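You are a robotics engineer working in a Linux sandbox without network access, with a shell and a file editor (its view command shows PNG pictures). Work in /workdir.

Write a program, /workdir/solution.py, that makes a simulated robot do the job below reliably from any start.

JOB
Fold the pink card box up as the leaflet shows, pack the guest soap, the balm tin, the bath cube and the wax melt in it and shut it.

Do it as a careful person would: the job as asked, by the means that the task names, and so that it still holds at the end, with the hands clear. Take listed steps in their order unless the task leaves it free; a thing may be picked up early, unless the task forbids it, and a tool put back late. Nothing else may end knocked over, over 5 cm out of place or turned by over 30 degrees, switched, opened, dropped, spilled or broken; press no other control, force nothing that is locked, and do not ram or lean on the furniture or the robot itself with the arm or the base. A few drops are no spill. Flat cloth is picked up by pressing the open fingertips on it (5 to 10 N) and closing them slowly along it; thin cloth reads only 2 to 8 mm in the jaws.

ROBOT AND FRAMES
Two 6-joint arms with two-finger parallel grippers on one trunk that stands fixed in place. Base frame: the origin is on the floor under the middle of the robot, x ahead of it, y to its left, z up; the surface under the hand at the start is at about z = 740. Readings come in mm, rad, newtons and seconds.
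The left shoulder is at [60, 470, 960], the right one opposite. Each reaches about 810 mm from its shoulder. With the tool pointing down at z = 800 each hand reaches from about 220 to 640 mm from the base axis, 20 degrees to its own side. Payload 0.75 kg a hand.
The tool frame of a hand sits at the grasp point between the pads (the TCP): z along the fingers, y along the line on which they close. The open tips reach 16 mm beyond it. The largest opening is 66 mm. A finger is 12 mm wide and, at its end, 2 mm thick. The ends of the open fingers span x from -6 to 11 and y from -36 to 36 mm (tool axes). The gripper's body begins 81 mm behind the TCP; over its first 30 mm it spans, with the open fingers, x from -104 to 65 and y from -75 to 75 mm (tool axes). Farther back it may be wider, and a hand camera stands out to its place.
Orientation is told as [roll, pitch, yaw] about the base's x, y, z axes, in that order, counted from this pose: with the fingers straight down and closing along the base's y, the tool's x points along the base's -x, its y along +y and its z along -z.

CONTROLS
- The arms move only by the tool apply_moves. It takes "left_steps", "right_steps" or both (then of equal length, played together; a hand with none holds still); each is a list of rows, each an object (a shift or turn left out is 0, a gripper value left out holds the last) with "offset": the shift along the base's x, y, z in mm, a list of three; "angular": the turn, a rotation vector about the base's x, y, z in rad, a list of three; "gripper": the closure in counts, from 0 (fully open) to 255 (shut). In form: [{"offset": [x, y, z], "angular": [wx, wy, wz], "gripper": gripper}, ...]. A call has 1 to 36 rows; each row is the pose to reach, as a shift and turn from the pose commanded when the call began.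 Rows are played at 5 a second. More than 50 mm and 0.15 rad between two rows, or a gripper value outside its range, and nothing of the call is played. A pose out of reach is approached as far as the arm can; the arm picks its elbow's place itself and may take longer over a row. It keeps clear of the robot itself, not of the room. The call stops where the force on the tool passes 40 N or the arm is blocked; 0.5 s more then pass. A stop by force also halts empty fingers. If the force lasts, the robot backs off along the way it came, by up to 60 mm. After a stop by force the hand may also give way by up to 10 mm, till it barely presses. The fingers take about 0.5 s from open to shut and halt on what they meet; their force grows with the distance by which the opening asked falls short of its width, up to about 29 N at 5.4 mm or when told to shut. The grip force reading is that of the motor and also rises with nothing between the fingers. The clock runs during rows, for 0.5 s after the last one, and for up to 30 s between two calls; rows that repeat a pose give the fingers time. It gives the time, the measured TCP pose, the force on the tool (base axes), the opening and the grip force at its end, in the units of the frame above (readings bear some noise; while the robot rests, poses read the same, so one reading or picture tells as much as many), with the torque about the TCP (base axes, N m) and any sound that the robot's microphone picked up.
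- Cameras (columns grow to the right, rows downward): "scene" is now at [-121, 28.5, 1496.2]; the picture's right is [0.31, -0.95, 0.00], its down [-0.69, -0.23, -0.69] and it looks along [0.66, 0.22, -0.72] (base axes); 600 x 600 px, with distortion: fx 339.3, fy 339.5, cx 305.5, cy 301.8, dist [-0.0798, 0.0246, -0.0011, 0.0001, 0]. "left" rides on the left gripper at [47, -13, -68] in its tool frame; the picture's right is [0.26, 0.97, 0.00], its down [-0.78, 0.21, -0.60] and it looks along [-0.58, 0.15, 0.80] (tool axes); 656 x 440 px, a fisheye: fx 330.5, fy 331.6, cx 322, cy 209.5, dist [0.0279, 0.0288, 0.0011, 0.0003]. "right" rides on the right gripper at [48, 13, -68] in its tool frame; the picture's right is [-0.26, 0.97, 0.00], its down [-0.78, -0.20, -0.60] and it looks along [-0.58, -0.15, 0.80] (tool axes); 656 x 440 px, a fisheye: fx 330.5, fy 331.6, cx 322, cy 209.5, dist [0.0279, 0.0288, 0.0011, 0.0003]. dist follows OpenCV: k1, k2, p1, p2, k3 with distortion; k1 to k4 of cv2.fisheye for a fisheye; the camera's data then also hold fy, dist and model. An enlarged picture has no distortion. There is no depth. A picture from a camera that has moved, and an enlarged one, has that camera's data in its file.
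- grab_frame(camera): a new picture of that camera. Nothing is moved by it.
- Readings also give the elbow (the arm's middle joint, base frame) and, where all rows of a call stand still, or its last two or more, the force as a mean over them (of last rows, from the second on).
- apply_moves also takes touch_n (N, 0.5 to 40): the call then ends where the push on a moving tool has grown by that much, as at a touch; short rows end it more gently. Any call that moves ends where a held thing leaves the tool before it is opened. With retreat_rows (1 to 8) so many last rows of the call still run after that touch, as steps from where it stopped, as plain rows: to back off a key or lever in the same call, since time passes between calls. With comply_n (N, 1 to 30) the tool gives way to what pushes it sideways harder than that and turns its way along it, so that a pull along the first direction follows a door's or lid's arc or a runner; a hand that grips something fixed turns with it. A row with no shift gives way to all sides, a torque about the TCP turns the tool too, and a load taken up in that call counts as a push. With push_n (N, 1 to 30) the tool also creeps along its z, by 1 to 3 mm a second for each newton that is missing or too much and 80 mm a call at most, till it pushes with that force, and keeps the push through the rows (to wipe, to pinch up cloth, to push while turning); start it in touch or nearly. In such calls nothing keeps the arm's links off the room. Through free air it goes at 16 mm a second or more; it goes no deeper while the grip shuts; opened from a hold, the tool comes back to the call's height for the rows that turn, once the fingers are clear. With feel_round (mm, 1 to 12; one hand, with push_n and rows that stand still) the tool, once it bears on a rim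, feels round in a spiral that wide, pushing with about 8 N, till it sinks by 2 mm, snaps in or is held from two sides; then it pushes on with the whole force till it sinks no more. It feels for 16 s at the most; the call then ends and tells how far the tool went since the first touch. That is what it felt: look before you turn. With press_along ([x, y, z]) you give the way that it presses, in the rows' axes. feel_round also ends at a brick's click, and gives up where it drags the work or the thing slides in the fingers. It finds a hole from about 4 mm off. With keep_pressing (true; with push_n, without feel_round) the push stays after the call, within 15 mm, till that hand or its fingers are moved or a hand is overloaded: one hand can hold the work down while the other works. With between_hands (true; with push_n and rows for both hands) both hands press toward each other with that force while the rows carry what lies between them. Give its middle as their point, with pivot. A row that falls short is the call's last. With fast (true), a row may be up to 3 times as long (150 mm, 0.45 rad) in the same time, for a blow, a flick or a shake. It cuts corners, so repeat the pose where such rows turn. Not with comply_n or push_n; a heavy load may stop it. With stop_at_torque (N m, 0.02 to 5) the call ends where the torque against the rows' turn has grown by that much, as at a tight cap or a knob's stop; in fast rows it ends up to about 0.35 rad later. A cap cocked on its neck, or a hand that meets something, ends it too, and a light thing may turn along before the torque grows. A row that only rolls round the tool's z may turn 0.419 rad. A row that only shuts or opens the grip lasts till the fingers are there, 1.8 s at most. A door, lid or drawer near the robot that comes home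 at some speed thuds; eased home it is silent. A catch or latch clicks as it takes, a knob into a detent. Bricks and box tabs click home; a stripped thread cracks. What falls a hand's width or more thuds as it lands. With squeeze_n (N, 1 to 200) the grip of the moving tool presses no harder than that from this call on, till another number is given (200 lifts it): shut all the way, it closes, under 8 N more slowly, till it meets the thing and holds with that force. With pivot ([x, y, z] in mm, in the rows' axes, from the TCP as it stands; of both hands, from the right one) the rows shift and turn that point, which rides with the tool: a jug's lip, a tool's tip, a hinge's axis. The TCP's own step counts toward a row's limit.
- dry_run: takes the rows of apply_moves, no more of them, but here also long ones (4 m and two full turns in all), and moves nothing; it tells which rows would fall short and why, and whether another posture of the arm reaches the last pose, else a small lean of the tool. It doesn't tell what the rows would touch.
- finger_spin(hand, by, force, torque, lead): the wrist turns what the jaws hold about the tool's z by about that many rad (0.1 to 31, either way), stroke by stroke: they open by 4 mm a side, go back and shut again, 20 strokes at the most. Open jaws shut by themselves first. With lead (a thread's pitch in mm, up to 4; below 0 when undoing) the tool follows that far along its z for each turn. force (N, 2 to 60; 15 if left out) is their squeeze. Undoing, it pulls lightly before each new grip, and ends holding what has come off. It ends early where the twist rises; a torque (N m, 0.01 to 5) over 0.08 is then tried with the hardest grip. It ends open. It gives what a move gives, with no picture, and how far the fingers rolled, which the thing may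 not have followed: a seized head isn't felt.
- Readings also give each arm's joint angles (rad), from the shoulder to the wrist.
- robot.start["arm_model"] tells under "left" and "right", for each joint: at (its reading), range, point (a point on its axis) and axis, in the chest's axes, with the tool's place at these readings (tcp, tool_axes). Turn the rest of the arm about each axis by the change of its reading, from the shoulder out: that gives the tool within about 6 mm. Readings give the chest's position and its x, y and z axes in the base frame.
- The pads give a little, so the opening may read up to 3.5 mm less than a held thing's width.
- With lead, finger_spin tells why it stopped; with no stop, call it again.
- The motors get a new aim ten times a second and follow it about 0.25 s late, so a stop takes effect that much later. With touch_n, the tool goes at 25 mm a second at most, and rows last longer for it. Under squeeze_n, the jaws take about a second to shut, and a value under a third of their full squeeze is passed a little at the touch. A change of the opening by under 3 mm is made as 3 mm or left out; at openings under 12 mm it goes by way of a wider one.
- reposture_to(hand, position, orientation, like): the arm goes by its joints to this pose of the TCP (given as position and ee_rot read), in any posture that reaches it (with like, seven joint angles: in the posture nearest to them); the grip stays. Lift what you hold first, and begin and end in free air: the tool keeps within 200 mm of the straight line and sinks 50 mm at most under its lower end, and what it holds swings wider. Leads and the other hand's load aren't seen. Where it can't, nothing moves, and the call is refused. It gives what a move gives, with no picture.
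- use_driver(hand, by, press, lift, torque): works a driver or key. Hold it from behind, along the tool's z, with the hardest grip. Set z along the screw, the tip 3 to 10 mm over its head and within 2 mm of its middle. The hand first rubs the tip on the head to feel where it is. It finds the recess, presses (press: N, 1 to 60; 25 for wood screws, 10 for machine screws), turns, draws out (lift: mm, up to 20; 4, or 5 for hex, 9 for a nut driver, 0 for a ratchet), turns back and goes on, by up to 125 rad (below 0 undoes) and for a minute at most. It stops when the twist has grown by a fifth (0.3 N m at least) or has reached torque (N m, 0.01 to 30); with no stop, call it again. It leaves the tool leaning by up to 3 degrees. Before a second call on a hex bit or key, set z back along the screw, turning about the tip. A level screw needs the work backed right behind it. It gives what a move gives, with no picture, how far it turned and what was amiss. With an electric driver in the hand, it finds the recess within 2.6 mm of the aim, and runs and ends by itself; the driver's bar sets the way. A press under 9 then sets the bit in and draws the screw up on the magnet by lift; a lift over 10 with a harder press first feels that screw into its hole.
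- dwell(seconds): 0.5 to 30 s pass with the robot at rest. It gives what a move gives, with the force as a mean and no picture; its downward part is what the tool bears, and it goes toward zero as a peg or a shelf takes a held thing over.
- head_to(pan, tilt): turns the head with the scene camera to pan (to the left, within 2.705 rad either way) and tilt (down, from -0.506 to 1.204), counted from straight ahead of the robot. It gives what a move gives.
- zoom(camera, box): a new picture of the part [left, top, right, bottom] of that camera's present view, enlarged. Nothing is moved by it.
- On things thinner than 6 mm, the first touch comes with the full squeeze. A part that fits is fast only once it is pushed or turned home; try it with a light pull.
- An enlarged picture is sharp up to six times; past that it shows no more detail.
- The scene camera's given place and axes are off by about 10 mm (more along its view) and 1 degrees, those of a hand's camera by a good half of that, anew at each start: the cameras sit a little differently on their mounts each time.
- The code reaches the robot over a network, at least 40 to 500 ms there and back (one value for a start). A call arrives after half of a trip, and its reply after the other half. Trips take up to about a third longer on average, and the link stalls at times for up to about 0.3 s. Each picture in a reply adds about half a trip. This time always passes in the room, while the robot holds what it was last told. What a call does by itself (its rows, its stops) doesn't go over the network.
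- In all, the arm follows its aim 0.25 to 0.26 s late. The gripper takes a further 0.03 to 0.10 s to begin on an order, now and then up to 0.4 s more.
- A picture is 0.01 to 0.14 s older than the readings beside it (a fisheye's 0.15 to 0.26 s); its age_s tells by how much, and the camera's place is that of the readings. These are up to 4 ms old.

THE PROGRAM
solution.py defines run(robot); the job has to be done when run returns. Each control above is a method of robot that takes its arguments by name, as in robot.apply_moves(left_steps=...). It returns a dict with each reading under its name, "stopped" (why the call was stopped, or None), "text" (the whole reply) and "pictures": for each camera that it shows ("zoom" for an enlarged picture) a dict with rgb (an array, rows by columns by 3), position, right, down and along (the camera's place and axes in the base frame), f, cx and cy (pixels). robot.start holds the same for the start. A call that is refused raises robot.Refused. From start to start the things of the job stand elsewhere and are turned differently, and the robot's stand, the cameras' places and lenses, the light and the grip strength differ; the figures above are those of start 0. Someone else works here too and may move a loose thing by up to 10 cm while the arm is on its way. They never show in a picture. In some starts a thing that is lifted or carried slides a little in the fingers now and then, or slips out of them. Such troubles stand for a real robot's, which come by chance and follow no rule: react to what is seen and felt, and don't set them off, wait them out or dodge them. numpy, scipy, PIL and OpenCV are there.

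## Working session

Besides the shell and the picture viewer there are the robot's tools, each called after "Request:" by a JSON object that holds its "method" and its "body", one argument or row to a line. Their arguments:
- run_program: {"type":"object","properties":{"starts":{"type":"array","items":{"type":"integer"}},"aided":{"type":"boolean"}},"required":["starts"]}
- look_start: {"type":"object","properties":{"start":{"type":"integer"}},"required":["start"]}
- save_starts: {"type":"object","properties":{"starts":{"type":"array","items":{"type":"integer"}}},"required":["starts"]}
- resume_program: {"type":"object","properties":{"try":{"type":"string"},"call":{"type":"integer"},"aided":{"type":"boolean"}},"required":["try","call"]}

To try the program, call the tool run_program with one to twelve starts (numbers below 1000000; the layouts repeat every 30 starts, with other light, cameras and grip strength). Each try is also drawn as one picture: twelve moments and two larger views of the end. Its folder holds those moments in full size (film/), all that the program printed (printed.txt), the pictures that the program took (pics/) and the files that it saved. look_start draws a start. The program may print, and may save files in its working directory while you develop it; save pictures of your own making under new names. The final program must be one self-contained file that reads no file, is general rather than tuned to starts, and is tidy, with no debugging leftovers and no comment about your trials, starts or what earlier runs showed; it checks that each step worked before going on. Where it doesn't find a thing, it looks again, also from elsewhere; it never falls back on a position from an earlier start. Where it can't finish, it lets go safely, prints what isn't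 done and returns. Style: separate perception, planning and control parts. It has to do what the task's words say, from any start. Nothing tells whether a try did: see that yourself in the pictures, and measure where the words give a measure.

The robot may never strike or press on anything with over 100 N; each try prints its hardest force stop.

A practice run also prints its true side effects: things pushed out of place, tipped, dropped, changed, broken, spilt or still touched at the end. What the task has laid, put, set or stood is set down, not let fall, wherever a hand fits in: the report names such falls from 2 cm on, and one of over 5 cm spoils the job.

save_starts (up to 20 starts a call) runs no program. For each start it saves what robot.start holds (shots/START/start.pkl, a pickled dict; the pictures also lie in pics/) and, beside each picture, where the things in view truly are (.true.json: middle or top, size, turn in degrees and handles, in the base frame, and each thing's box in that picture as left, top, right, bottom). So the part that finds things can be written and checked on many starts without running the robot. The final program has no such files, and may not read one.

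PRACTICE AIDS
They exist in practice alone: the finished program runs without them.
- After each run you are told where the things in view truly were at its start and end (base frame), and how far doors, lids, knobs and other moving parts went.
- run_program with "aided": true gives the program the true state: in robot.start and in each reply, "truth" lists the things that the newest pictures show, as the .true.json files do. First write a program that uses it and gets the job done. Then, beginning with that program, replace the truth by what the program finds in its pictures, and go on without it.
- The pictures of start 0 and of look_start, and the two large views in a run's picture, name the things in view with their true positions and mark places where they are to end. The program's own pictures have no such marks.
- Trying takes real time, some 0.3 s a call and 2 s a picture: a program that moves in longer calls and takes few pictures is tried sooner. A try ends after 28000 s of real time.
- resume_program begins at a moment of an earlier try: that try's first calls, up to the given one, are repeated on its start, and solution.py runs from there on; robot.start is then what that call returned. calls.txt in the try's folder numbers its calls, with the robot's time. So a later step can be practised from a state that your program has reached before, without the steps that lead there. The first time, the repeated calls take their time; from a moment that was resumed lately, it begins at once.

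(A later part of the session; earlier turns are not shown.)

View /workdir/tmp/a.png

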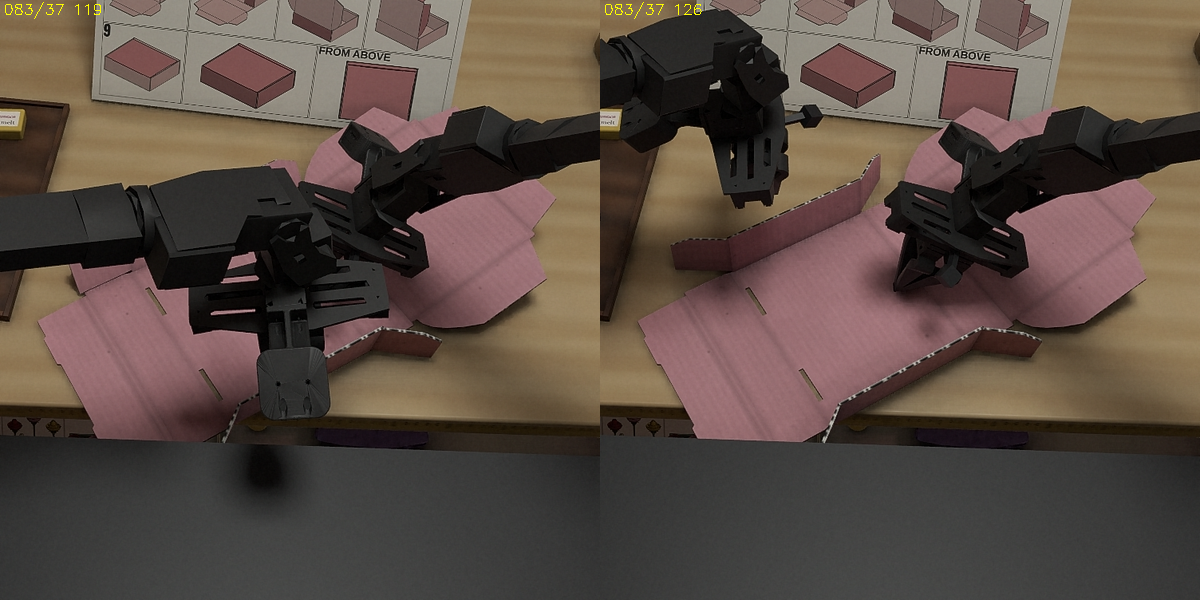

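```bash
cd /workdir && cat solution.py && wc -l *.py
```

```text
import sys; sys.path.insert(0,'/workdir'); import dev
def run(robot): dev.run(robot,first=0,last=99,src=None,truth=False,spying=False)
   109 build.py
    59 calib.py
    33 calib2.py
    18 calib3.py
    20 cam.py
    89 carton.py
    26 clear.py
   145 core.py
   135 core_old.py
    91 dev.py
     7 ed.py
     6 ex1.py
    30 exp.py
    18 exs.py
    47 fake.py
  2362 final.py
    17 fr.py
    13 fr2.py
    56 geo.py
    16 hinge.py
   316 job.py
    92 lib.py
    34 lk.py
    15 mont.py
   313 plan.py
     2 solution.py
    85 tracker.py
    13 tt.py
   242 vision.py
    12 xp.py
  4421 total
```

```bash
cd /workdir && cat core.py
```

```text
from geo import *
'## Control: the arms, their errors and their softness'
JOINTS=[0,1,3,4,5,6]
CHEST=np.array([0,0,960.])
WORK_MIDDLE=np.array([400.,0,800])
'# For each joint: how far friction makes it trail (rad), its sag under load (rad per N m) and its stiffness (N m per rad).'
TRAIL=np.array([4,10.6,7.6,1.2,1.4,4.8])*1e-3
SAG=np.array([0,2.6,2.7,15,11,0])*1e-3
STIFFNESS=np.array([250,265,227,60,120,20.])
class Chain:
    """The kinematics of an arm as its joints read."""
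    def __init__(s,model):
        s.at=np.array(model['at'])[JOINTS]; s.limits=np.array(model['range'])[JOINTS]
        s.points=np.array(model['point'])[JOINTS]+CHEST; s.axes=np.array([unit(axis) for axis in np.array(model['axis'])[JOINTS]])
        s.tcp=np.array(model['tcp'])+CHEST; U,_,V=np.linalg.svd(np.array(model['tool_axes']).T); s.tool_axes=U@V
        tcp,_,points,axes=s.forward(np.zeros(6)); s.sign=np.sign(axes.sum(1)); s.shoulder=points[1]
        upper=points[2]-points[1]; s.upper=np.linalg.norm(upper); s.crook=np.arctan2(upper[0],upper[2])
        s.fore=np.linalg.norm(points[4]-points[2]); s.hand=np.linalg.norm(tcp-points[4])
    def forward(s,q):
        """The tool's position and axes, and each joint's point and axis."""
        R=np.eye(3); shift=np.zeros(3); points=np.empty((6,3)); axes=np.empty((6,3))
        for i in range(6):
            points[i]=R@s.points[i]+shift; axes[i]=R@s.axes[i]
            R=R@turn(s.axes[i]*(q[i]-s.at[i])); shift=points[i]-R@s.points[i]
        return R@s.tcp+shift,R@s.tool_axes,points,axes
    def inverse(s,position,R):
        """Joint angles with the elbow up and the wrist bent down."""
        wrist=position-s.hand*R[:,2]-s.shoulder
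        bend=np.arccos(np.clip((wrist@wrist-s.upper**2-s.fore**2)/(2*s.upper*s.fore),-1,1))
        rise=np.arctan2(np.hypot(*wrist[:2]),wrist[2])-np.arctan2(s.fore*np.sin(bend),s.upper+s.fore*np.cos(bend))
        waist=np.arctan2(wrist[1],wrist[0]); M=turn([0,-rise-bend,0])@turn([0,0,-waist])@R
        return s.sign*[waist,rise-s.crook,bend+s.crook,np.arctan2(M[1,2],M[0,2]),np.arccos(np.clip(M[2,2],-1,1)),np.arctan2(M[2,1],-M[2,0])]
    def room(s,q):
        """How far the joints are from a limit, a straight wrist or a stretched elbow."""
        return min(q[4]-0.15,q[2]-s.crook-0.15,*(s.limits[:,1]-q),*(q-s.limits[:,0]))
    def levers(s,q):
        """Each joint's torque for each newton at the fingertips."""
        position,R,points,axes=s.forward(q)
        return np.cross(axes,position+TIP*R[:,2]-points)*1e-3
    def weight(s,q):
        """Each joint's torque from the weight of the links."""
        _,R,points,axes=s.forward(q); upper,fore=points[2]-points[1],points[4]-points[2]
        links=[(1,0.8,points[1]+0.69*upper),(2,0.32,points[2]+0.35*fore),(3,0.41,points[2]+0.84*fore),(5,0.715,points[4]+R@[-10,0,96])]
        return np.array([-9.81e-3*sum(mass*cross(axes[i],middle-points[i])[2] for last,mass,middle in links if last>=i) for i in range(6)])
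class Arm:
    """One arm, aimed at true poses.

    Its errors are those of the six joints, of the camera's mount and of its base, with turns in hundredths of a rad."""
    def __init__(s,name,start):
        s.name=name; s.chain=Chain(start['arm_model'][name]); s.errors=np.zeros(18); s.update(start)
        s.aim=s.q; s.heading=np.zeros(6); s.lessons=0; s.opening=OPEN; s.sent=(s.read[0]+8*UP,DOWNWARD)
    def update(s,reply):
        roll,pitch,yaw=reply[s.name+'_ee_rot']
        s.read=np.array(reply[s.name+'_position']),turn([0,0,yaw])@turn([0,pitch,0])@turn([roll,0,0])@DOWNWARD
        s.width=reply[s.name+'_width']; rounded=np.array(reply[s.name+'_joint angles'])[JOINTS]; q=s.chain.inverse(*s.read)
        s.q=q if np.abs(q-rounded).max()<0.01 else rounded
    def true_pose(s,q,errors=None):
        errors=s.errors if errors is None else errors
        position,R=s.chain.forward(q+errors[:6]/100)[:2]; base=turn(errors[12:15]/100)
        return base@(position-WORK_MIDDLE)+WORK_MIDDLE+errors[15:],base@R
    def goal(s): return (*s.true_pose(s.aim),s.opening)
    def lag(s): return np.linalg.norm(s.true_pose(s.q)[0]-s.goal()[0])
    def joints_for(s,pose):
        base=turn(s.errors[12:15]/100).T
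        return s.chain.inverse(base@(pose[0]-s.errors[15:]-WORK_MIDDLE)+WORK_MIDDLE,base@pose[1])-s.errors[:6]/100
    def room_at(s,pose): return s.chain.room(s.joints_for(pose))
    def camera(s,picture,q,errors=None):
        """The true axes and position of the camera that took this picture."""
        errors=s.errors if errors is None else errors
        read_position,read_R=s.chain.forward(q)[:2]; position,R=s.true_pose(q,errors)
        axes=read_R.T@np.array([picture[key] for key in ('right','down','along')]).T
        return R@turn(errors[6:9]/100)@axes,position+R@(read_R.T@(picture['position']-read_position)+errors[9:12])
    def command_for(s,q,force):
        """The pose to command so that the joints come to q and the fingertips push with this force."""
        s.heading=np.clip(s.heading+(q-s.aim)/0.002,-1,1); s.aim=q
        return s.chain.forward(q+TRAIL*s.heading-SAG*s.chain.weight(q)+s.chain.levers(q)@force/STIFFNESS)[:2]
    def force_to_close_in(s):
        """The added force at the fingertips that would take up the present lag."""
        levers=s.chain.levers(s.aim)
        return np.linalg.solve(levers.T@(levers/STIFFNESS[:,None]),levers.T@(s.aim-s.q))
    def learn(s):
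        """In free air, what is left of the lag is a bias of the commands."""
        wanted,reached=s.chain.forward(s.aim),s.chain.forward(s.q); s.lessons+=1; gain=max(1/s.lessons,0.15)
        s.sent=s.sent[0]+gain*(reached[0]-wanted[0]),turn(gain*turn_vector(reached[1]@wanted[1].T))@s.sent[1]
    def start_over(s,where_read):
        s.aim=s.q; s.lessons=0; s.sent=s.read if where_read else s.command_for(s.q,np.zeros(3))
def rows_between(first,last,shift,angle):
    turned=np.linalg.norm(turn_vector(last[1]@first[1].T))
    return max(1,int(np.ceil(max(np.linalg.norm(last[0]-first[0])/shift,turned/angle))))
class Motion:
    """Moves both arms; a move that is stopped or out of reach raises a Setback."""
    def __init__(s,robot):
        s.robot=robot; s.arms={hand:Arm(hand,robot.start) for hand in HANDS}; s.heard=''
    def joints(s,hand,pose):
        q=s.arms[hand].joints_for(pose)
        if s.arms[hand].chain.room(q)<-0.04: raise Setback(f'the {hand} hand cannot reach')
        return q
    def go(s,**goals):
        """Through free air, straight in the joints."""
        ways={hand:s.joints(hand,goal)-s.arms[hand].aim for hand,goal in goals.items()}
        rows=int(max(np.abs(way/[.08,.08,.1,.14,.14,.14]).max() for way in ways.values()))+2
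        s.play({hand:[(s.arms[hand].aim+way*t,goals[hand][2],np.zeros(3)) for t in [*shares(rows),1]] for hand,way in ways.items()})
        for hand in goals: s.arms[hand].learn()
    def move(s,step=30,wait=0,force=None,**options):
        """Along straight lines through each hand's poses, with one force for a hand or one for each pose."""
        paths={hand:options.pop(hand) for hand in HANDS if hand in options}
        tracks={hand:[] for hand in paths}; last={hand:s.arms[hand].goal() for hand in paths}
        for i in range(max(map(len,paths.values()))):
            poses={hand:path[min(i,len(path)-1)] for hand,path in paths.items()}
            rows=max(rows_between(last[hand],poses[hand],step,0.12) for hand in paths)
            for hand in paths:
                loads=np.reshape((force or {}).get(hand,np.zeros(3)),(-1,3)); before,load=loads[np.clip([i-1,i],0,len(loads)-1)]
                for t in shares(rows):
                    pose=between(last[hand],poses[hand],t); tracks[hand].append((s.joints(hand,pose),pose[2],before+(load-before)*t))
            last=poses
        s.play({hand:track+track[-1:]*wait for hand,track in tracks.items()},**options)
    def persist(s,**move):
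        """A move that is taken up once more if it is stopped."""
        try: s.move(**move)
        except Setback: s.move(**move)
    def insist(s,hand,pose,load,most):
        """Pushes toward the pose, as much harder as the arm lags."""
        for _ in range(2):
            load=load+0.7*s.arms[hand].force_to_close_in(); load=load*min(1,most/np.linalg.norm(load))
            s.move(**{hand:[pose]},force={hand:load})
    def play(s,tracks,**options):
        """Sends tracks of joint angles, opening and force as rows."""
        rows={hand:[] for hand in tracks}; last={hand:(*s.arms[hand].sent,s.arms[hand].opening) for hand in tracks}
        for states in zip(*tracks.values()):
            poses={hand:(*s.arms[hand].command_for(q,force),opening) for hand,(q,opening,force) in zip(tracks,states)}
            count=max(rows_between(last[hand],poses[hand],49,0.148) for hand in tracks)
            for hand in tracks: rows[hand]+=[between(last[hand],poses[hand],t) for t in shares(count)]
            last=poses
        while any(rows.values()):
            steps={}
            for hand in tracks:
                arm=s.arms[hand]; batch,rows[hand]=rows[hand][:36],rows[hand][36:]
                steps[hand+'_steps']=[{'offset':(position-arm.sent[0]).tolist(),'angular':turn_vector(R@arm.sent[1].T).tolist(),'gripper':int(round(255*(1-opening/OPEN)))} for position,R,opening in batch]
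                arm.sent,arm.opening=batch[-1][:2],batch[-1][2]
            reply=s.robot.apply_moves(**steps,**options); s.heard+=''.join(line for line in reply['text'].split('\n') if line.startswith('heard'))
            for arm in s.arms.values(): arm.update(reply)
            short='out of reach' in reply['text']
            if short or reply['stopped']:
                for hand in tracks if short else HANDS: s.arms[hand].start_over(where_read=not short)
                raise Setback(reply['stopped'] or 'a pose was out of reach')
```

```bash
cd /workdir && cat job.py
```

```text
from vision import *
from plan import *
from core import Motion
'## Control: moves on the carton'
class Hands:
    """Moves that most steps of the job are made of."""
    def __init__(s,robot):
        s.motion=Motion(robot); s.move=s.motion.move; s.arms=s.motion.arms; s.plan=Planner(s.arms); s.eyes=Eyes(robot,s.arms)
        s.carton=Carton((420,-60),0); s.holding={}; s.weight=0
    def look(s,expected=None):
        """Finds the carton anew; the creases that are named have just been moved to about these angles."""
        expected=expected or {}; spans={name:sorted((angle,s.carton.angles[name])) for name,angle in expected.items()}
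        s.carton=s.eyes.track(s.carton.bent(expected),{name:(low-15,high+20) for name,(low,high) in spans.items()})
        return s.carton
    def inspect(s,hand,expected):
        """Looks at the crease that is named first, again with the hand out of the way if that hides it."""
        s.look(expected)
        if s.eyes.tracker.doubt[next(iter(expected))]>6: s.park(hand); s.look(expected)
    def travel(s,**goals):
        """Through free air, over the top of the carton, to these poses."""
        for hand in goals: s.holding.pop(hand,None)
        lifts={hand:s.plan.route(hand,goal,s.carton,goals.get(OTHER[hand]) or s.arms[OTHER[hand]].goal()) for hand,goal in goals.items()}
        rising={hand:[shifted(s.arms[hand].goal(),lifts[hand][0]*UP)] for hand in goals if lifts[hand][0]}
        sinking={hand:[goal] for hand,goal in goals.items() if lifts[hand][1]}
        if rising: s.move(**rising,step=45)
        s.motion.go(**{hand:shifted(goal,lifts[hand][1]*UP) for hand,goal in goals.items()})
        if sinking: s.move(**sinking)
    def park(s,*hands):
        away=[hand for hand in hands if np.linalg.norm(s.arms[hand].goal()[0]-PARKED[hand][0])>40]
        if away: s.travel(**{hand:(*PARKED[hand],s.arms[hand].opening) for hand in away})
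    def hold_floor(s,hand,places,force,avoid=(),headroom=70):
        """The fingertips keep the base down till the hand is moved again."""
        if s.holding.get(hand)==places: return
        before=s.carton; spots=before.at('base',[(*place,0) for place in places])
        pose=s.plan.press(hand,spots,[before.raised_parts(),*avoid],headroom)
        s.travel(**{hand:shifted(pose,25*UP)}); s.move(**{hand:[pose,pose]},force={hand:[0*UP,-force*UP]},step=12)
        s.holding[hand]=places; s.weight=force
        if not s.look().is_near(before,10,5): raise Setback('the carton has moved')
    def work(s,hand,path,loads,step):
        """A stroke whose sideways push is taken up by the hand that holds the base."""
        holder=OTHER[hand]; reactions=[-s.weight*UP-load*[0.6,0.6,0] for load in loads]
        s.move(**{hand:path,holder:[s.arms[holder].goal()]},force={hand:loads,holder:reactions},step=step)
    def make_sure_of_grip(s,hand,thickness=5):
        """Jaws halt at their first touch, so they are shut again till only card is between them."""
        arm=s.arms[hand]; pose=arm.goal()
        for _ in range(3):
            if arm.width>thickness: s.move(**{hand:[opened(pose,arm.width+3),pose]},wait=1)
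        log('    grip',hand,arm.width,'lag %.1f'%arm.lag())
        if not 1<arm.width<thickness+4: raise Setback('the jaws missed the card')
    def pinch(s,hand,ready,shut=None,thickness=5):
        """The jaws come to the ready pose along their fingers, and shut there or on the way to another pose."""
        closing=[between(ready,shut,t) for t in shares(5)] if shut else [opened(ready,0)]
        s.travel(**{hand:backed(ready,45)}); s.move(**{hand:[ready,ready,*closing]},step=15,wait=2)
        s.make_sure_of_grip(hand,thickness)
    def let_go(s,hand):
        pose=opened(s.arms[hand].goal(),s.arms[hand].width+20); s.holding.pop(hand,None)
        s.move(**{hand:[pose,pose,backed(pose,45)]},step=20,squeeze_n=200)
    def carry(s,goal,step,force=None,**poses):
        """The carton goes along with the hands."""
        stops=[s.carton.toward(goal,t) for t in shares(4)]
        s.move(**{hand:[carried(pose,s.carton,stop) for stop in stops] for hand,pose in poses.items()},step=step,force=force,wait=1)
        s.carton=stops[-1]
    def seesaw(s):
        """The right hand presses the raised lid down, which lifts the rest; gives its poses on the way back."""
        carton=s.carton; spot=on_panel('lid',122); low=s.plan.press('right',[carton.bent({'lid':0,'back wall':0}).at('lid',spot)])
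        high=touching(carton.at('lid',spot)+HALF_CARD*UP,low[1])
        s.travel(right=shifted(high,15*UP)); s.move(right=[high,low],step=8,wait=1)
        if s.look({'base':9,'lid':11,'back wall':-2}).angles['base']<4: raise Setback('the blank did not rise')
        return [between(low,shifted(high,10*UP),t) for t in shares(8)]
    def take_edge(s,hand,fork,lowering):
        """The jaws close on the lifted edge while the other hand lowers the blank."""
        path=fork.approach(s.carton); s.carton=s.carton.tilted(0); shut=fork.pose(fork.bent(s.carton,fork.start))
        s.travel(**{hand:path[0]}); s.move(**{hand:path[1:]},step=12)
        s.move(**{hand:[between(path[-1],shut,t) for t in shares(len(lowering))],OTHER[hand]:lowering},wait=1)
        s.make_sure_of_grip(hand)
    def get_clear(s):
        """Both hands let go of the card, back off and leave the view free."""
        for hand in HANDS:
            for action in (s.park,) if hand in s.holding else (s.let_go,s.park):
                try: action(hand)
                except Setback: pass
'## The job, step by step'
class Unfinished(Exception):
    """A step could not be done."""
class Job(Hands):
    station,leeway=None,55
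    def achieve(s,what,step,measure,wanted,least,tries=3):
        """Repeats a step till the measure is as wanted; the job cannot go on with less than the least."""
        for _ in range(tries):
            if measure()>=wanted: return
            try: step(); s.leeway=55
            except Setback as setback: log('  !! SETBACK',setback); s.start_afresh(); s.leeway=20
        if measure()<least: raise Unfinished(what)
    def start_afresh(s):
        s.get_clear()
        try:
            if s.eyes.room: s.carton=s.eyes.track(s.carton.tilted(0),{name:(-60,100) for name in PANELS if name not in s.eyes.fixed})
        except Setback: raise Unfinished('finding the carton again') from None
    def bend(s,names,step,wanted,least,tries=3):
        s.achieve('folding the '+' and '.join(names),partial(s.at_station,step),lambda:sum(s.carton.angles_of(names)),wanted,least,tries)
    def off_station(s):
        goal=s.station[0]
        return np.linalg.norm(s.carton.place-goal.place)+3*abs(wrap(s.carton.yaw-goal.yaw))
    def bring_to(s,goal,mover):
        s.station=goal,mover
        s.achieve('moving the carton into reach',partial(mover,goal),lambda:-s.off_station(),-15,-35,tries=6)
    def at_station(s,step):
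        """A carton that has been pushed away is brought back first, with less leeway after a setback."""
        if s.off_station()>s.leeway: s.bring_to(*s.station)
        step()
    def survey(s):
        """Finds the blank and the room, and learns the errors of the arms and cameras from the blank's outline."""
        s.park(*HANDS); s.carton,rough_room=s.eyes.first_look(); s.plan.obstacles=rough_room.obstacles; sightings=[]
        for hand in HANDS:
            seen=[]
            for pose in s.plan.tour(hand,s.carton):
                if len(seen)<6: s.travel(**{hand:pose}); seen+=s.eyes.sight(hand,s.carton)
            s.park(hand); sightings+=seen
        s.carton=s.eyes.settle(sightings,s.carton); s.plan.obstacles=s.eyes.room.obstacles
    def slide_blank(s,goal):
        """Two fingertips drag the blank, as far apart as it still lies flat."""
        blank=s.carton; goal=blank.toward(goal,48/max(40,abs(wrap(goal.yaw-blank.yaw)))); poses={}
        ahead=[(60,160),(0,110)] if sum(blank.angles_of(FRONT))<15 else [(0,45),(0,20)]
        behind=[(0,-305),(60,-270),(70,-200)] if blank.angles['lid']<6 else [(30,-118),(0,-118)]
        for hand,places in zip(HANDS,(ahead,behind)):
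            spots=[spot for spot in blank.at('base',[(*place,0) for place in places]) if spot[0]>s.eyes.room.edge+15]
            poses[hand]=s.plan.press(hand,spots,[blank.raised_parts()],then=lambda pose:[carried(pose,blank,goal)])
        s.travel(**{hand:shifted(pose,25*UP) for hand,pose in poses.items()})
        s.move(**{hand:[pose,pose] for hand,pose in poses.items()},force=dict.fromkeys(HANDS,[0*UP,-4*UP]),step=12)
        s.carry(goal,10,{hand:2.5*unit(carried(pose,blank,goal)[0]-pose[0])-4*UP for hand,pose in poses.items()},**poses)
        s.move(**{hand:[shifted(s.arms[hand].goal(),40*UP)] for hand in HANDS}); s.look()
    def raise_lid(s):
        """A lid that stands off the table is the handle by which the rest of the blank is lifted."""
        if 'right' in s.holding: s.park('right')
        s.hold_floor('left',[(-10,-112),(-10,-100),(-10,-92)],20)
        rest=s.carton.angles['lid']; (beside,touch,*lift),loads=s.plan.scoop(s.carton); inward=s.carton.axes[:,1]
        s.travel(right=shifted(beside,20*UP)); s.move(right=[beside],force={'right':loads[0]},step=8)
        s.move(right=[touch],force={'right':loads[1]},step=4); s.move(right=lift,force={'right':loads[2:]},step=45,wait=2)
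        s.move(right=lift[-2:3:-1],force={'right':loads[2]},step=25); s.move(right=[shifted(lift[4],-30*inward)])
        s.look({'lid':min(rest+13,24),'back wall':s.carton.angles['back wall']})
    def lift_front(s):
        if s.carton.angles['lid']<11: s.raise_lid()
        s.park('left')
        return s.seesaw()
    def turn_side(s,hand,fork):
        s.move(**{hand:fork.arc(s.carton,fork.start,108)},step=15,wait=1); s.move(**{hand:fork.arc(s.carton,108,56)},step=20)
        s.look({fork.name:56,'lid':20,'base':0}); s.carton=s.carton.tilted(0)
    def raise_sides(s):
        """The left hand folds the far side and lifts the blank by it, so that the right hand gets under the near one."""
        raised=s.carton.bent({'far side':56}).tilted(22)
        if s.carton.angles['far side']<35:
            lowering=s.lift_front(); far=s.plan.fork('left',s.carton,'far side',[60],(45,52,58),108,[raised])
            s.take_edge('left',far,lowering); s.park('right'); s.turn_side('left',far)
        else:
            far=s.plan.fork('left',s.carton,'far side',[60],[56],56,[raised]); s.pinch('left',far.pose(s.carton,40))
        level=s.carton.bent({'far side':56})
        s.move(left=[far.pose(level.tilted(22*t)) for t in shares(3)],step=20,wait=1)
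        s.carton=level.tilted(s.look({'base':22,'lid':20}).angles['base']); near=s.plan.fork('right',s.carton,'near side',(25,45),(45,52,58),108)
        s.take_edge('right',near,[far.pose(level.tilted(22-22*t)) for t in shares(8)])
        s.let_go('left'); s.park('left'); s.turn_side('right',near); s.let_go('right'); s.look({'near side':53})
    def hold_for_sides(s):
        s.hold_floor('right',[(0,-55),(0,-45)],21,[s.carton.at('base',box_points((-150,150),(0,100),(100,200)))])
    def press_side(s,name):
        s.hold_for_sides(); path,loads=s.plan.side(s.carton,name)
        s.travel(left=path[0]); s.work('left',path[1:],loads,12); s.motion.insist('left',path[-1],loads[-1],28)
        back=path[-2:len(path)//3:-1]; s.work('left',back+[shifted(back[-1],45*UP)],[0*UP],20)
        s.inspect('left',{name:90,**{ear:-38 for ear in PANELS if PANELS[ear][0]==name}})
    def swing_ear(s,hand,name,last):
        path,loads=s.plan.ear(hand,s.carton,name,last); s.pinch(hand,opened(path[0],30))
        s.move(**{hand:path[1:-5]},force={hand:loads[1:-5]},step=15,stop_at_torque=0.9); s.move(**{hand:path[-5:]},step=15)
        s.let_go(hand); s.inspect(hand,{name:0.52*last})
    def fold_front_ear(s,name):
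        s.hold_for_sides(); s.swing_ear('left',name,150)
    def hold_for_front(s):
        s.hold_floor('right',[(0,-45)],25,[s.carton.at('base',box_points((-100,100),(-10,100),(110,300)))])
    def crease_front(s):
        """Breaks the three creases of the front, so that it can be rolled."""
        lowering=s.lift_front(); keys=[(16,18,18),(16,80,14),(62,30,6),(32,38,4)]
        fork=s.plan.fork('left',s.carton,'inner wall',[0],[52],100,[s.carton.tilted(0).bent_to(FRONT,key) for key in keys[1:3]])
        s.take_edge('left',fork,lowering); s.carton=s.carton.bent_to(FRONT,keys[0]).bent({'lid':18,'back wall':0})
        s.hold_for_front()
        path=[fork.pose(s.carton.bent_to(FRONT,state)) for state in through(keys,12)]; push=-12*s.carton.axes@[0,cos(20),sin(20)]
        s.move(left=[fork.pose(s.carton)],force={'left':push},wait=1)
        s.move(left=path[:6],force={'left':push},step=15,wait=1); spy(s); s.move(left=path[6:],step=15,wait=1)
        s.let_go('left'); s.look(dict(zip(FRONT,(26,32,10))))
    def clicks(s): return s.motion.heard.count('click')
    def roll_front(s):
        """Rolls the inner wall over the ears and closes the jaws on the double wall; gives the pose of that grip."""
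        s.hold_for_front(); path,loads=s.plan.roll(s.carton); arm=s.arms['left']; holder=[s.arms['right'].goal()]
        s.travel(left=path[0]); s.move(left=path[1:4],right=holder,force={'left':loads[:3],'right':-18*UP},step=12)
        _,top,inner=s.carton.angles_of(FRONT)
        if s.look(dict(zip(FRONT,(60,max(top,48),max(inner,14))))).angles['front wall']<42: raise Setback('the finger slipped off the inner wall')
        s.move(left=path[4:-4],force={'left':loads[3:-4]},step=12)
        s.motion.persist(left=path[-4:-2],right=holder,force={'left':loads[-4:-2],'right':-14*UP},step=6,wait=1)
        s.motion.persist(left=path[-2:],right=holder,force={'left':loads[-2:],'right':-10*UP},step=6,wait=2)
        for _ in range(4):
            s.motion.persist(left=[opened(path[-1],arm.width+3),opened(path[-1],0)],force={'left':loads[-1]},wait=2)
            if arm.width<10.5: break
        log('    width',arm.width); spy(s)
        if arm.width<6.5: raise Setback('the inner wall did not roll in')
        return shifted(path[-1],1.5*s.carton.axes[:,1],0)
    def take_front(s,goal):
        """The left hand takes the double wall, in a way that lets it carry the box to the goal."""
        pose=s.plan.wall_grip(s.carton,goal); s.pinch('left',opened(pose,40),thickness=11)
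        return pose
    def press_wall_home(s,pose):
        """Till the tabs click: a light grip lets the inner wall slide down, and a firm one that rocks draws it down."""
        move=s.motion.persist; leaning_out,leaning_in=rocking(s.carton,pose)
        for _ in range(4):
            if s.clicks(): break
            move(left=[pose],force={'left':-8*UP},wait=1,squeeze_n=9); move(left=[shifted(pose,-3*UP)],force={'left':-20*UP},wait=3)
            log('    width',s.arms['left'].width,s.motion.heard); spy(s)
            if s.clicks(): break
            move(left=[opened(pose,14),opened(leaning_out,14),opened(leaning_out,14),leaning_out],wait=3,squeeze_n=200)
            move(left=[between(leaning_out,leaning_in,0.5),leaning_in],force={'left':-10*UP},wait=2); spy(s)
        s.move(left=[opened(pose,40),opened(pose,40),shifted(pose,60*UP,40)],squeeze_n=200)
    def lock_front(s):
        rolled=sum(s.carton.angles_of(FRONT))>235
        if rolled: s.park('right')
        s.press_wall_home(s.take_front(s.carton) if rolled else s.roll_front())
        s.carton=s.carton.bent_to(CORNERS,[90]*4)
        if sum(s.look(LOCKED).angles_of(FRONT))>235: s.carton=s.carton.bent(LOCKED)
    def close_front(s):
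        s.motion.heard=''; s.achieve('locking the front wall',partial(s.at_station,s.lock_front),s.clicks,1,1,tries=6)
        s.carton=s.carton.bent(LOCKED).bent_to(CORNERS,[90]*4); s.eyes.fixed|={*FRONT,*CORNERS}
    def move_box(s,goal):
        """The left hand takes the box by its front wall and sets it at the goal."""
        s.park('right'); s.take_front(goal)
        s.carry(goal,20,left=s.arms['left'].goal()); s.let_go('left'); s.look()
    def fold_back_ear(s,name):
        """The other hand keeps the back wall down."""
        hand,aside=('left',1) if 'near' in name else ('right',-1); s.park(*HANDS)
        swept=[hand_points(pose) for pose in s.plan.ear(hand,s.carton,name,162)[0]]
        s.hold_floor(OTHER[hand],[(aside*across,-122) for across in (20,35,50)],22,swept,headroom=0); s.swing_ear(hand,name,162)
    def hold_for_back(s):
        s.hold_floor('left',[(0,-45),(0,-35)],20,[s.carton.bent_to(BACK,(75,17)).surface(['lid'])])
    def raise_back(s,with_flap):
        s.hold_for_back(); (ready,shut,*path),loads=s.plan.pull(s.carton,with_flap)
        s.travel(right=shifted(ready,-45*s.carton.frame('flap')[0][:,1])); s.move(right=[ready],step=15)
        s.move(right=[between(ready,shut,t) for t in shares(6)],wait=1); s.make_sure_of_grip('right')
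        s.move(right=path,force={'right':loads},step=25); s.let_go('right')
        s.look(dict(zip(BACK,(27,25,50 if with_flap else s.carton.angles['flap']))))
    def fold_wing(s,name,whole):
        if s.carton.angles[name]<35 and sum(s.carton.angles_of(BACK[:2]))<35: s.raise_back(False)
        s.hold_for_back(); (ready,shut,*path),loads=s.plan.wing(s.carton,name,whole); s.pinch('right',ready,shut)
        s.move(right=path,force={'right':loads},step=15); s.let_go('right')
        s.inspect('right',{name:88,'back wall':3,'lid':6} if whole else {name:56,'lid':s.carton.angles['lid']})
    def packed(s):
        """The treats that lie on the floor of the box."""
        return [name for name,(foot,_) in s.eyes.treats.items() if (np.abs(s.carton.local('base',foot)[:2])<(80,62)).all()]
    def transfer(s,name):
        arm=s.arms['left']; treats=s.eyes.treats; pick,put=s.plan.transfer(s.carton,name,treats)
        s.travel(left=shifted(pick,45*UP)); foot=treats[name][0]
        if not s.eyes.spot_treats([name],foot,40) or np.linalg.norm(treats[name][0]-foot)>8: raise Setback(f'the {name} has moved')
        pick=shifted(pick,treats[name][0]-foot)
        s.move(left=[shifted(pick,30*UP),pick],step=14); s.move(left=[opened(pick,0)],wait=4,squeeze_n=16); log('    held',name,arm.width)
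        if arm.width<14: raise Setback(f'the jaws missed the {name}')
        put=opened(put,arm.width+11)
        s.move(left=[shifted(pick,75*UP,0)],step=35); s.motion.go(left=shifted(put,75*UP,0))
        s.move(left=[shifted(put,12*UP,0)],step=25); s.move(left=[shifted(put,-UP,0)],step=5); log('    put',arm.width,arm.lag())
        s.move(left=[put,put,put,shifted(put,70*UP)],squeeze_n=200)
        treats[name]=s.carton.at('base',[*SLOTS[name],HALF_CARD]),s.carton.yaw
    def find_treats(s):
        """With the scene camera, and with the left hand's for those that are hidden from it."""
        s.park(*HANDS); s.eyes.find_treats(s.look())
        for share in (0,1,0.5):
            missing=[name for name in TREATS if name not in s.eyes.treats]; place=s.carton.centre+share*(s.eyes.room.tray-s.carton.centre)
            if missing: s.travel(left=s.plan.overlook(place,s.carton)); s.eyes.spot_treats(missing,place,150)
    def pack(s):
        """Treats that have come to lie in another one's slot are set right first."""
        s.find_treats(); inside=s.packed(); outside=[name for name in s.eyes.treats if name not in inside]
        for name in inside:
            place=s.carton.local('base',s.eyes.treats[name][0])[:2]
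            if any(np.linalg.norm(place-SLOTS[other])<50 for other in outside): s.transfer(name)
        for name in outside: s.transfer(name)
        s.find_treats()
    def shut(s):
        """The right hand swings the lid over and then backs the box, while the left hand tucks the flap in."""
        carton=s.carton; ahead=carton.axes[:,1]; holding,way=s.plan.tuck(carton); (first,*path),loads=s.plan.swing(carton)
        s.travel(left=shifted(holding,25*UP),right=backed(first,115)); s.move(left=[holding],right=[backed(first,50)],step=15)
        s.move(left=[holding],right=[first],force={'left':-18*UP},step=20)
        s.move(left=[holding],right=path,force={'left':[-18*UP-(load@ahead)*ahead for load in loads],'right':loads},step=15)
        carton=s.look({'back wall':89,'lid':63}); (touch,*tuck),(weight,*loads)=tuck_stroke(carton,*way); out=shifted(holding,50*ahead+8*UP)
        s.move(left=[out,shifted(out,15*ahead+75*UP),shifted(touch,25*UP)],right=path[-1:],force={'right':ahead-5*UP},step=25)
        s.move(left=[touch],force={'left':weight},step=9)
        behind=pushing(carton.bent({'back wall':88}),'back wall',on_panel('back wall',38),path[-1][1])
        s.move(right=[shifted(path[-1],10*UP-10*ahead),shifted(behind,45*UP-25*ahead),shifted(behind,-15*ahead),behind],step=20)
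        for pose,load in zip(tuck,loads):
            s.move(left=[pose],right=[behind],force={'left':load,'right':max(4,-load@ahead)*ahead},step=6,wait=1); spy(s)
        s.move(right=[shifted(behind,20*UP-30*ahead)],step=15); s.move(left=[shifted(tuck[-1],60*UP)],step=15)
        s.carton=carton.bent_to(BACK,(88,92,88)); s.park(*HANDS); s.look({'back wall':88,'lid':92})
    def steps(s):
        yield lambda:s.achieve('finding the blank',s.survey,lambda:bool(s.eyes.room),True,True)
        yield lambda:s.bring_to(front_station(s.eyes.room),s.slide_blank)
        yield lambda:s.bend(['lid'],s.raise_lid,20,16,tries=7)
        yield lambda:s.bend(['near side'],s.raise_sides,40,30,tries=4)
        for end in ('near','far'): yield lambda:s.bend([end+' side'],partial(s.press_side,end+' side'),82,78)
        for end in ('near','far'): yield lambda:s.bend([end+' front ear'],partial(s.fold_front_ear,end+' front ear'),66,55)
        yield lambda:s.bend(FRONT,s.crease_front,45,35,tries=4)
        yield s.close_front
        yield lambda:s.bring_to(back_station(s.eyes.room),s.move_box)
        for end in ('near','far'): yield lambda:s.bend([end+' back ear'],partial(s.fold_back_ear,end+' back ear'),77,70)
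        yield lambda:s.park('right')
        yield lambda:s.bend(BACK[:2],partial(s.raise_back,False),40,35)
        yield lambda:s.bend(['far wing'],partial(s.fold_wing,'far wing',False),42,35)
        for end in ('near','far'): yield lambda:s.bend([end+' wing'],partial(s.fold_wing,end+' wing',True),79,75)
        yield lambda:s.bend(BACK,partial(s.raise_back,True),72,62)
        yield lambda:s.achieve('packing the treats',partial(s.at_station,s.pack),lambda:len(s.packed()),4,4,tries=7)
        yield lambda:s.bend(BACK[:2],s.shut,173,170)
def run(robot):
    job=Job(robot)
    try:
        for step in job.steps(): step()
    except (Unfinished,Setback,robot.Refused) as trouble:
        job.get_clear(); print(f'Not done: {trouble}, and all that comes after it.')
def spy(s): pass
```

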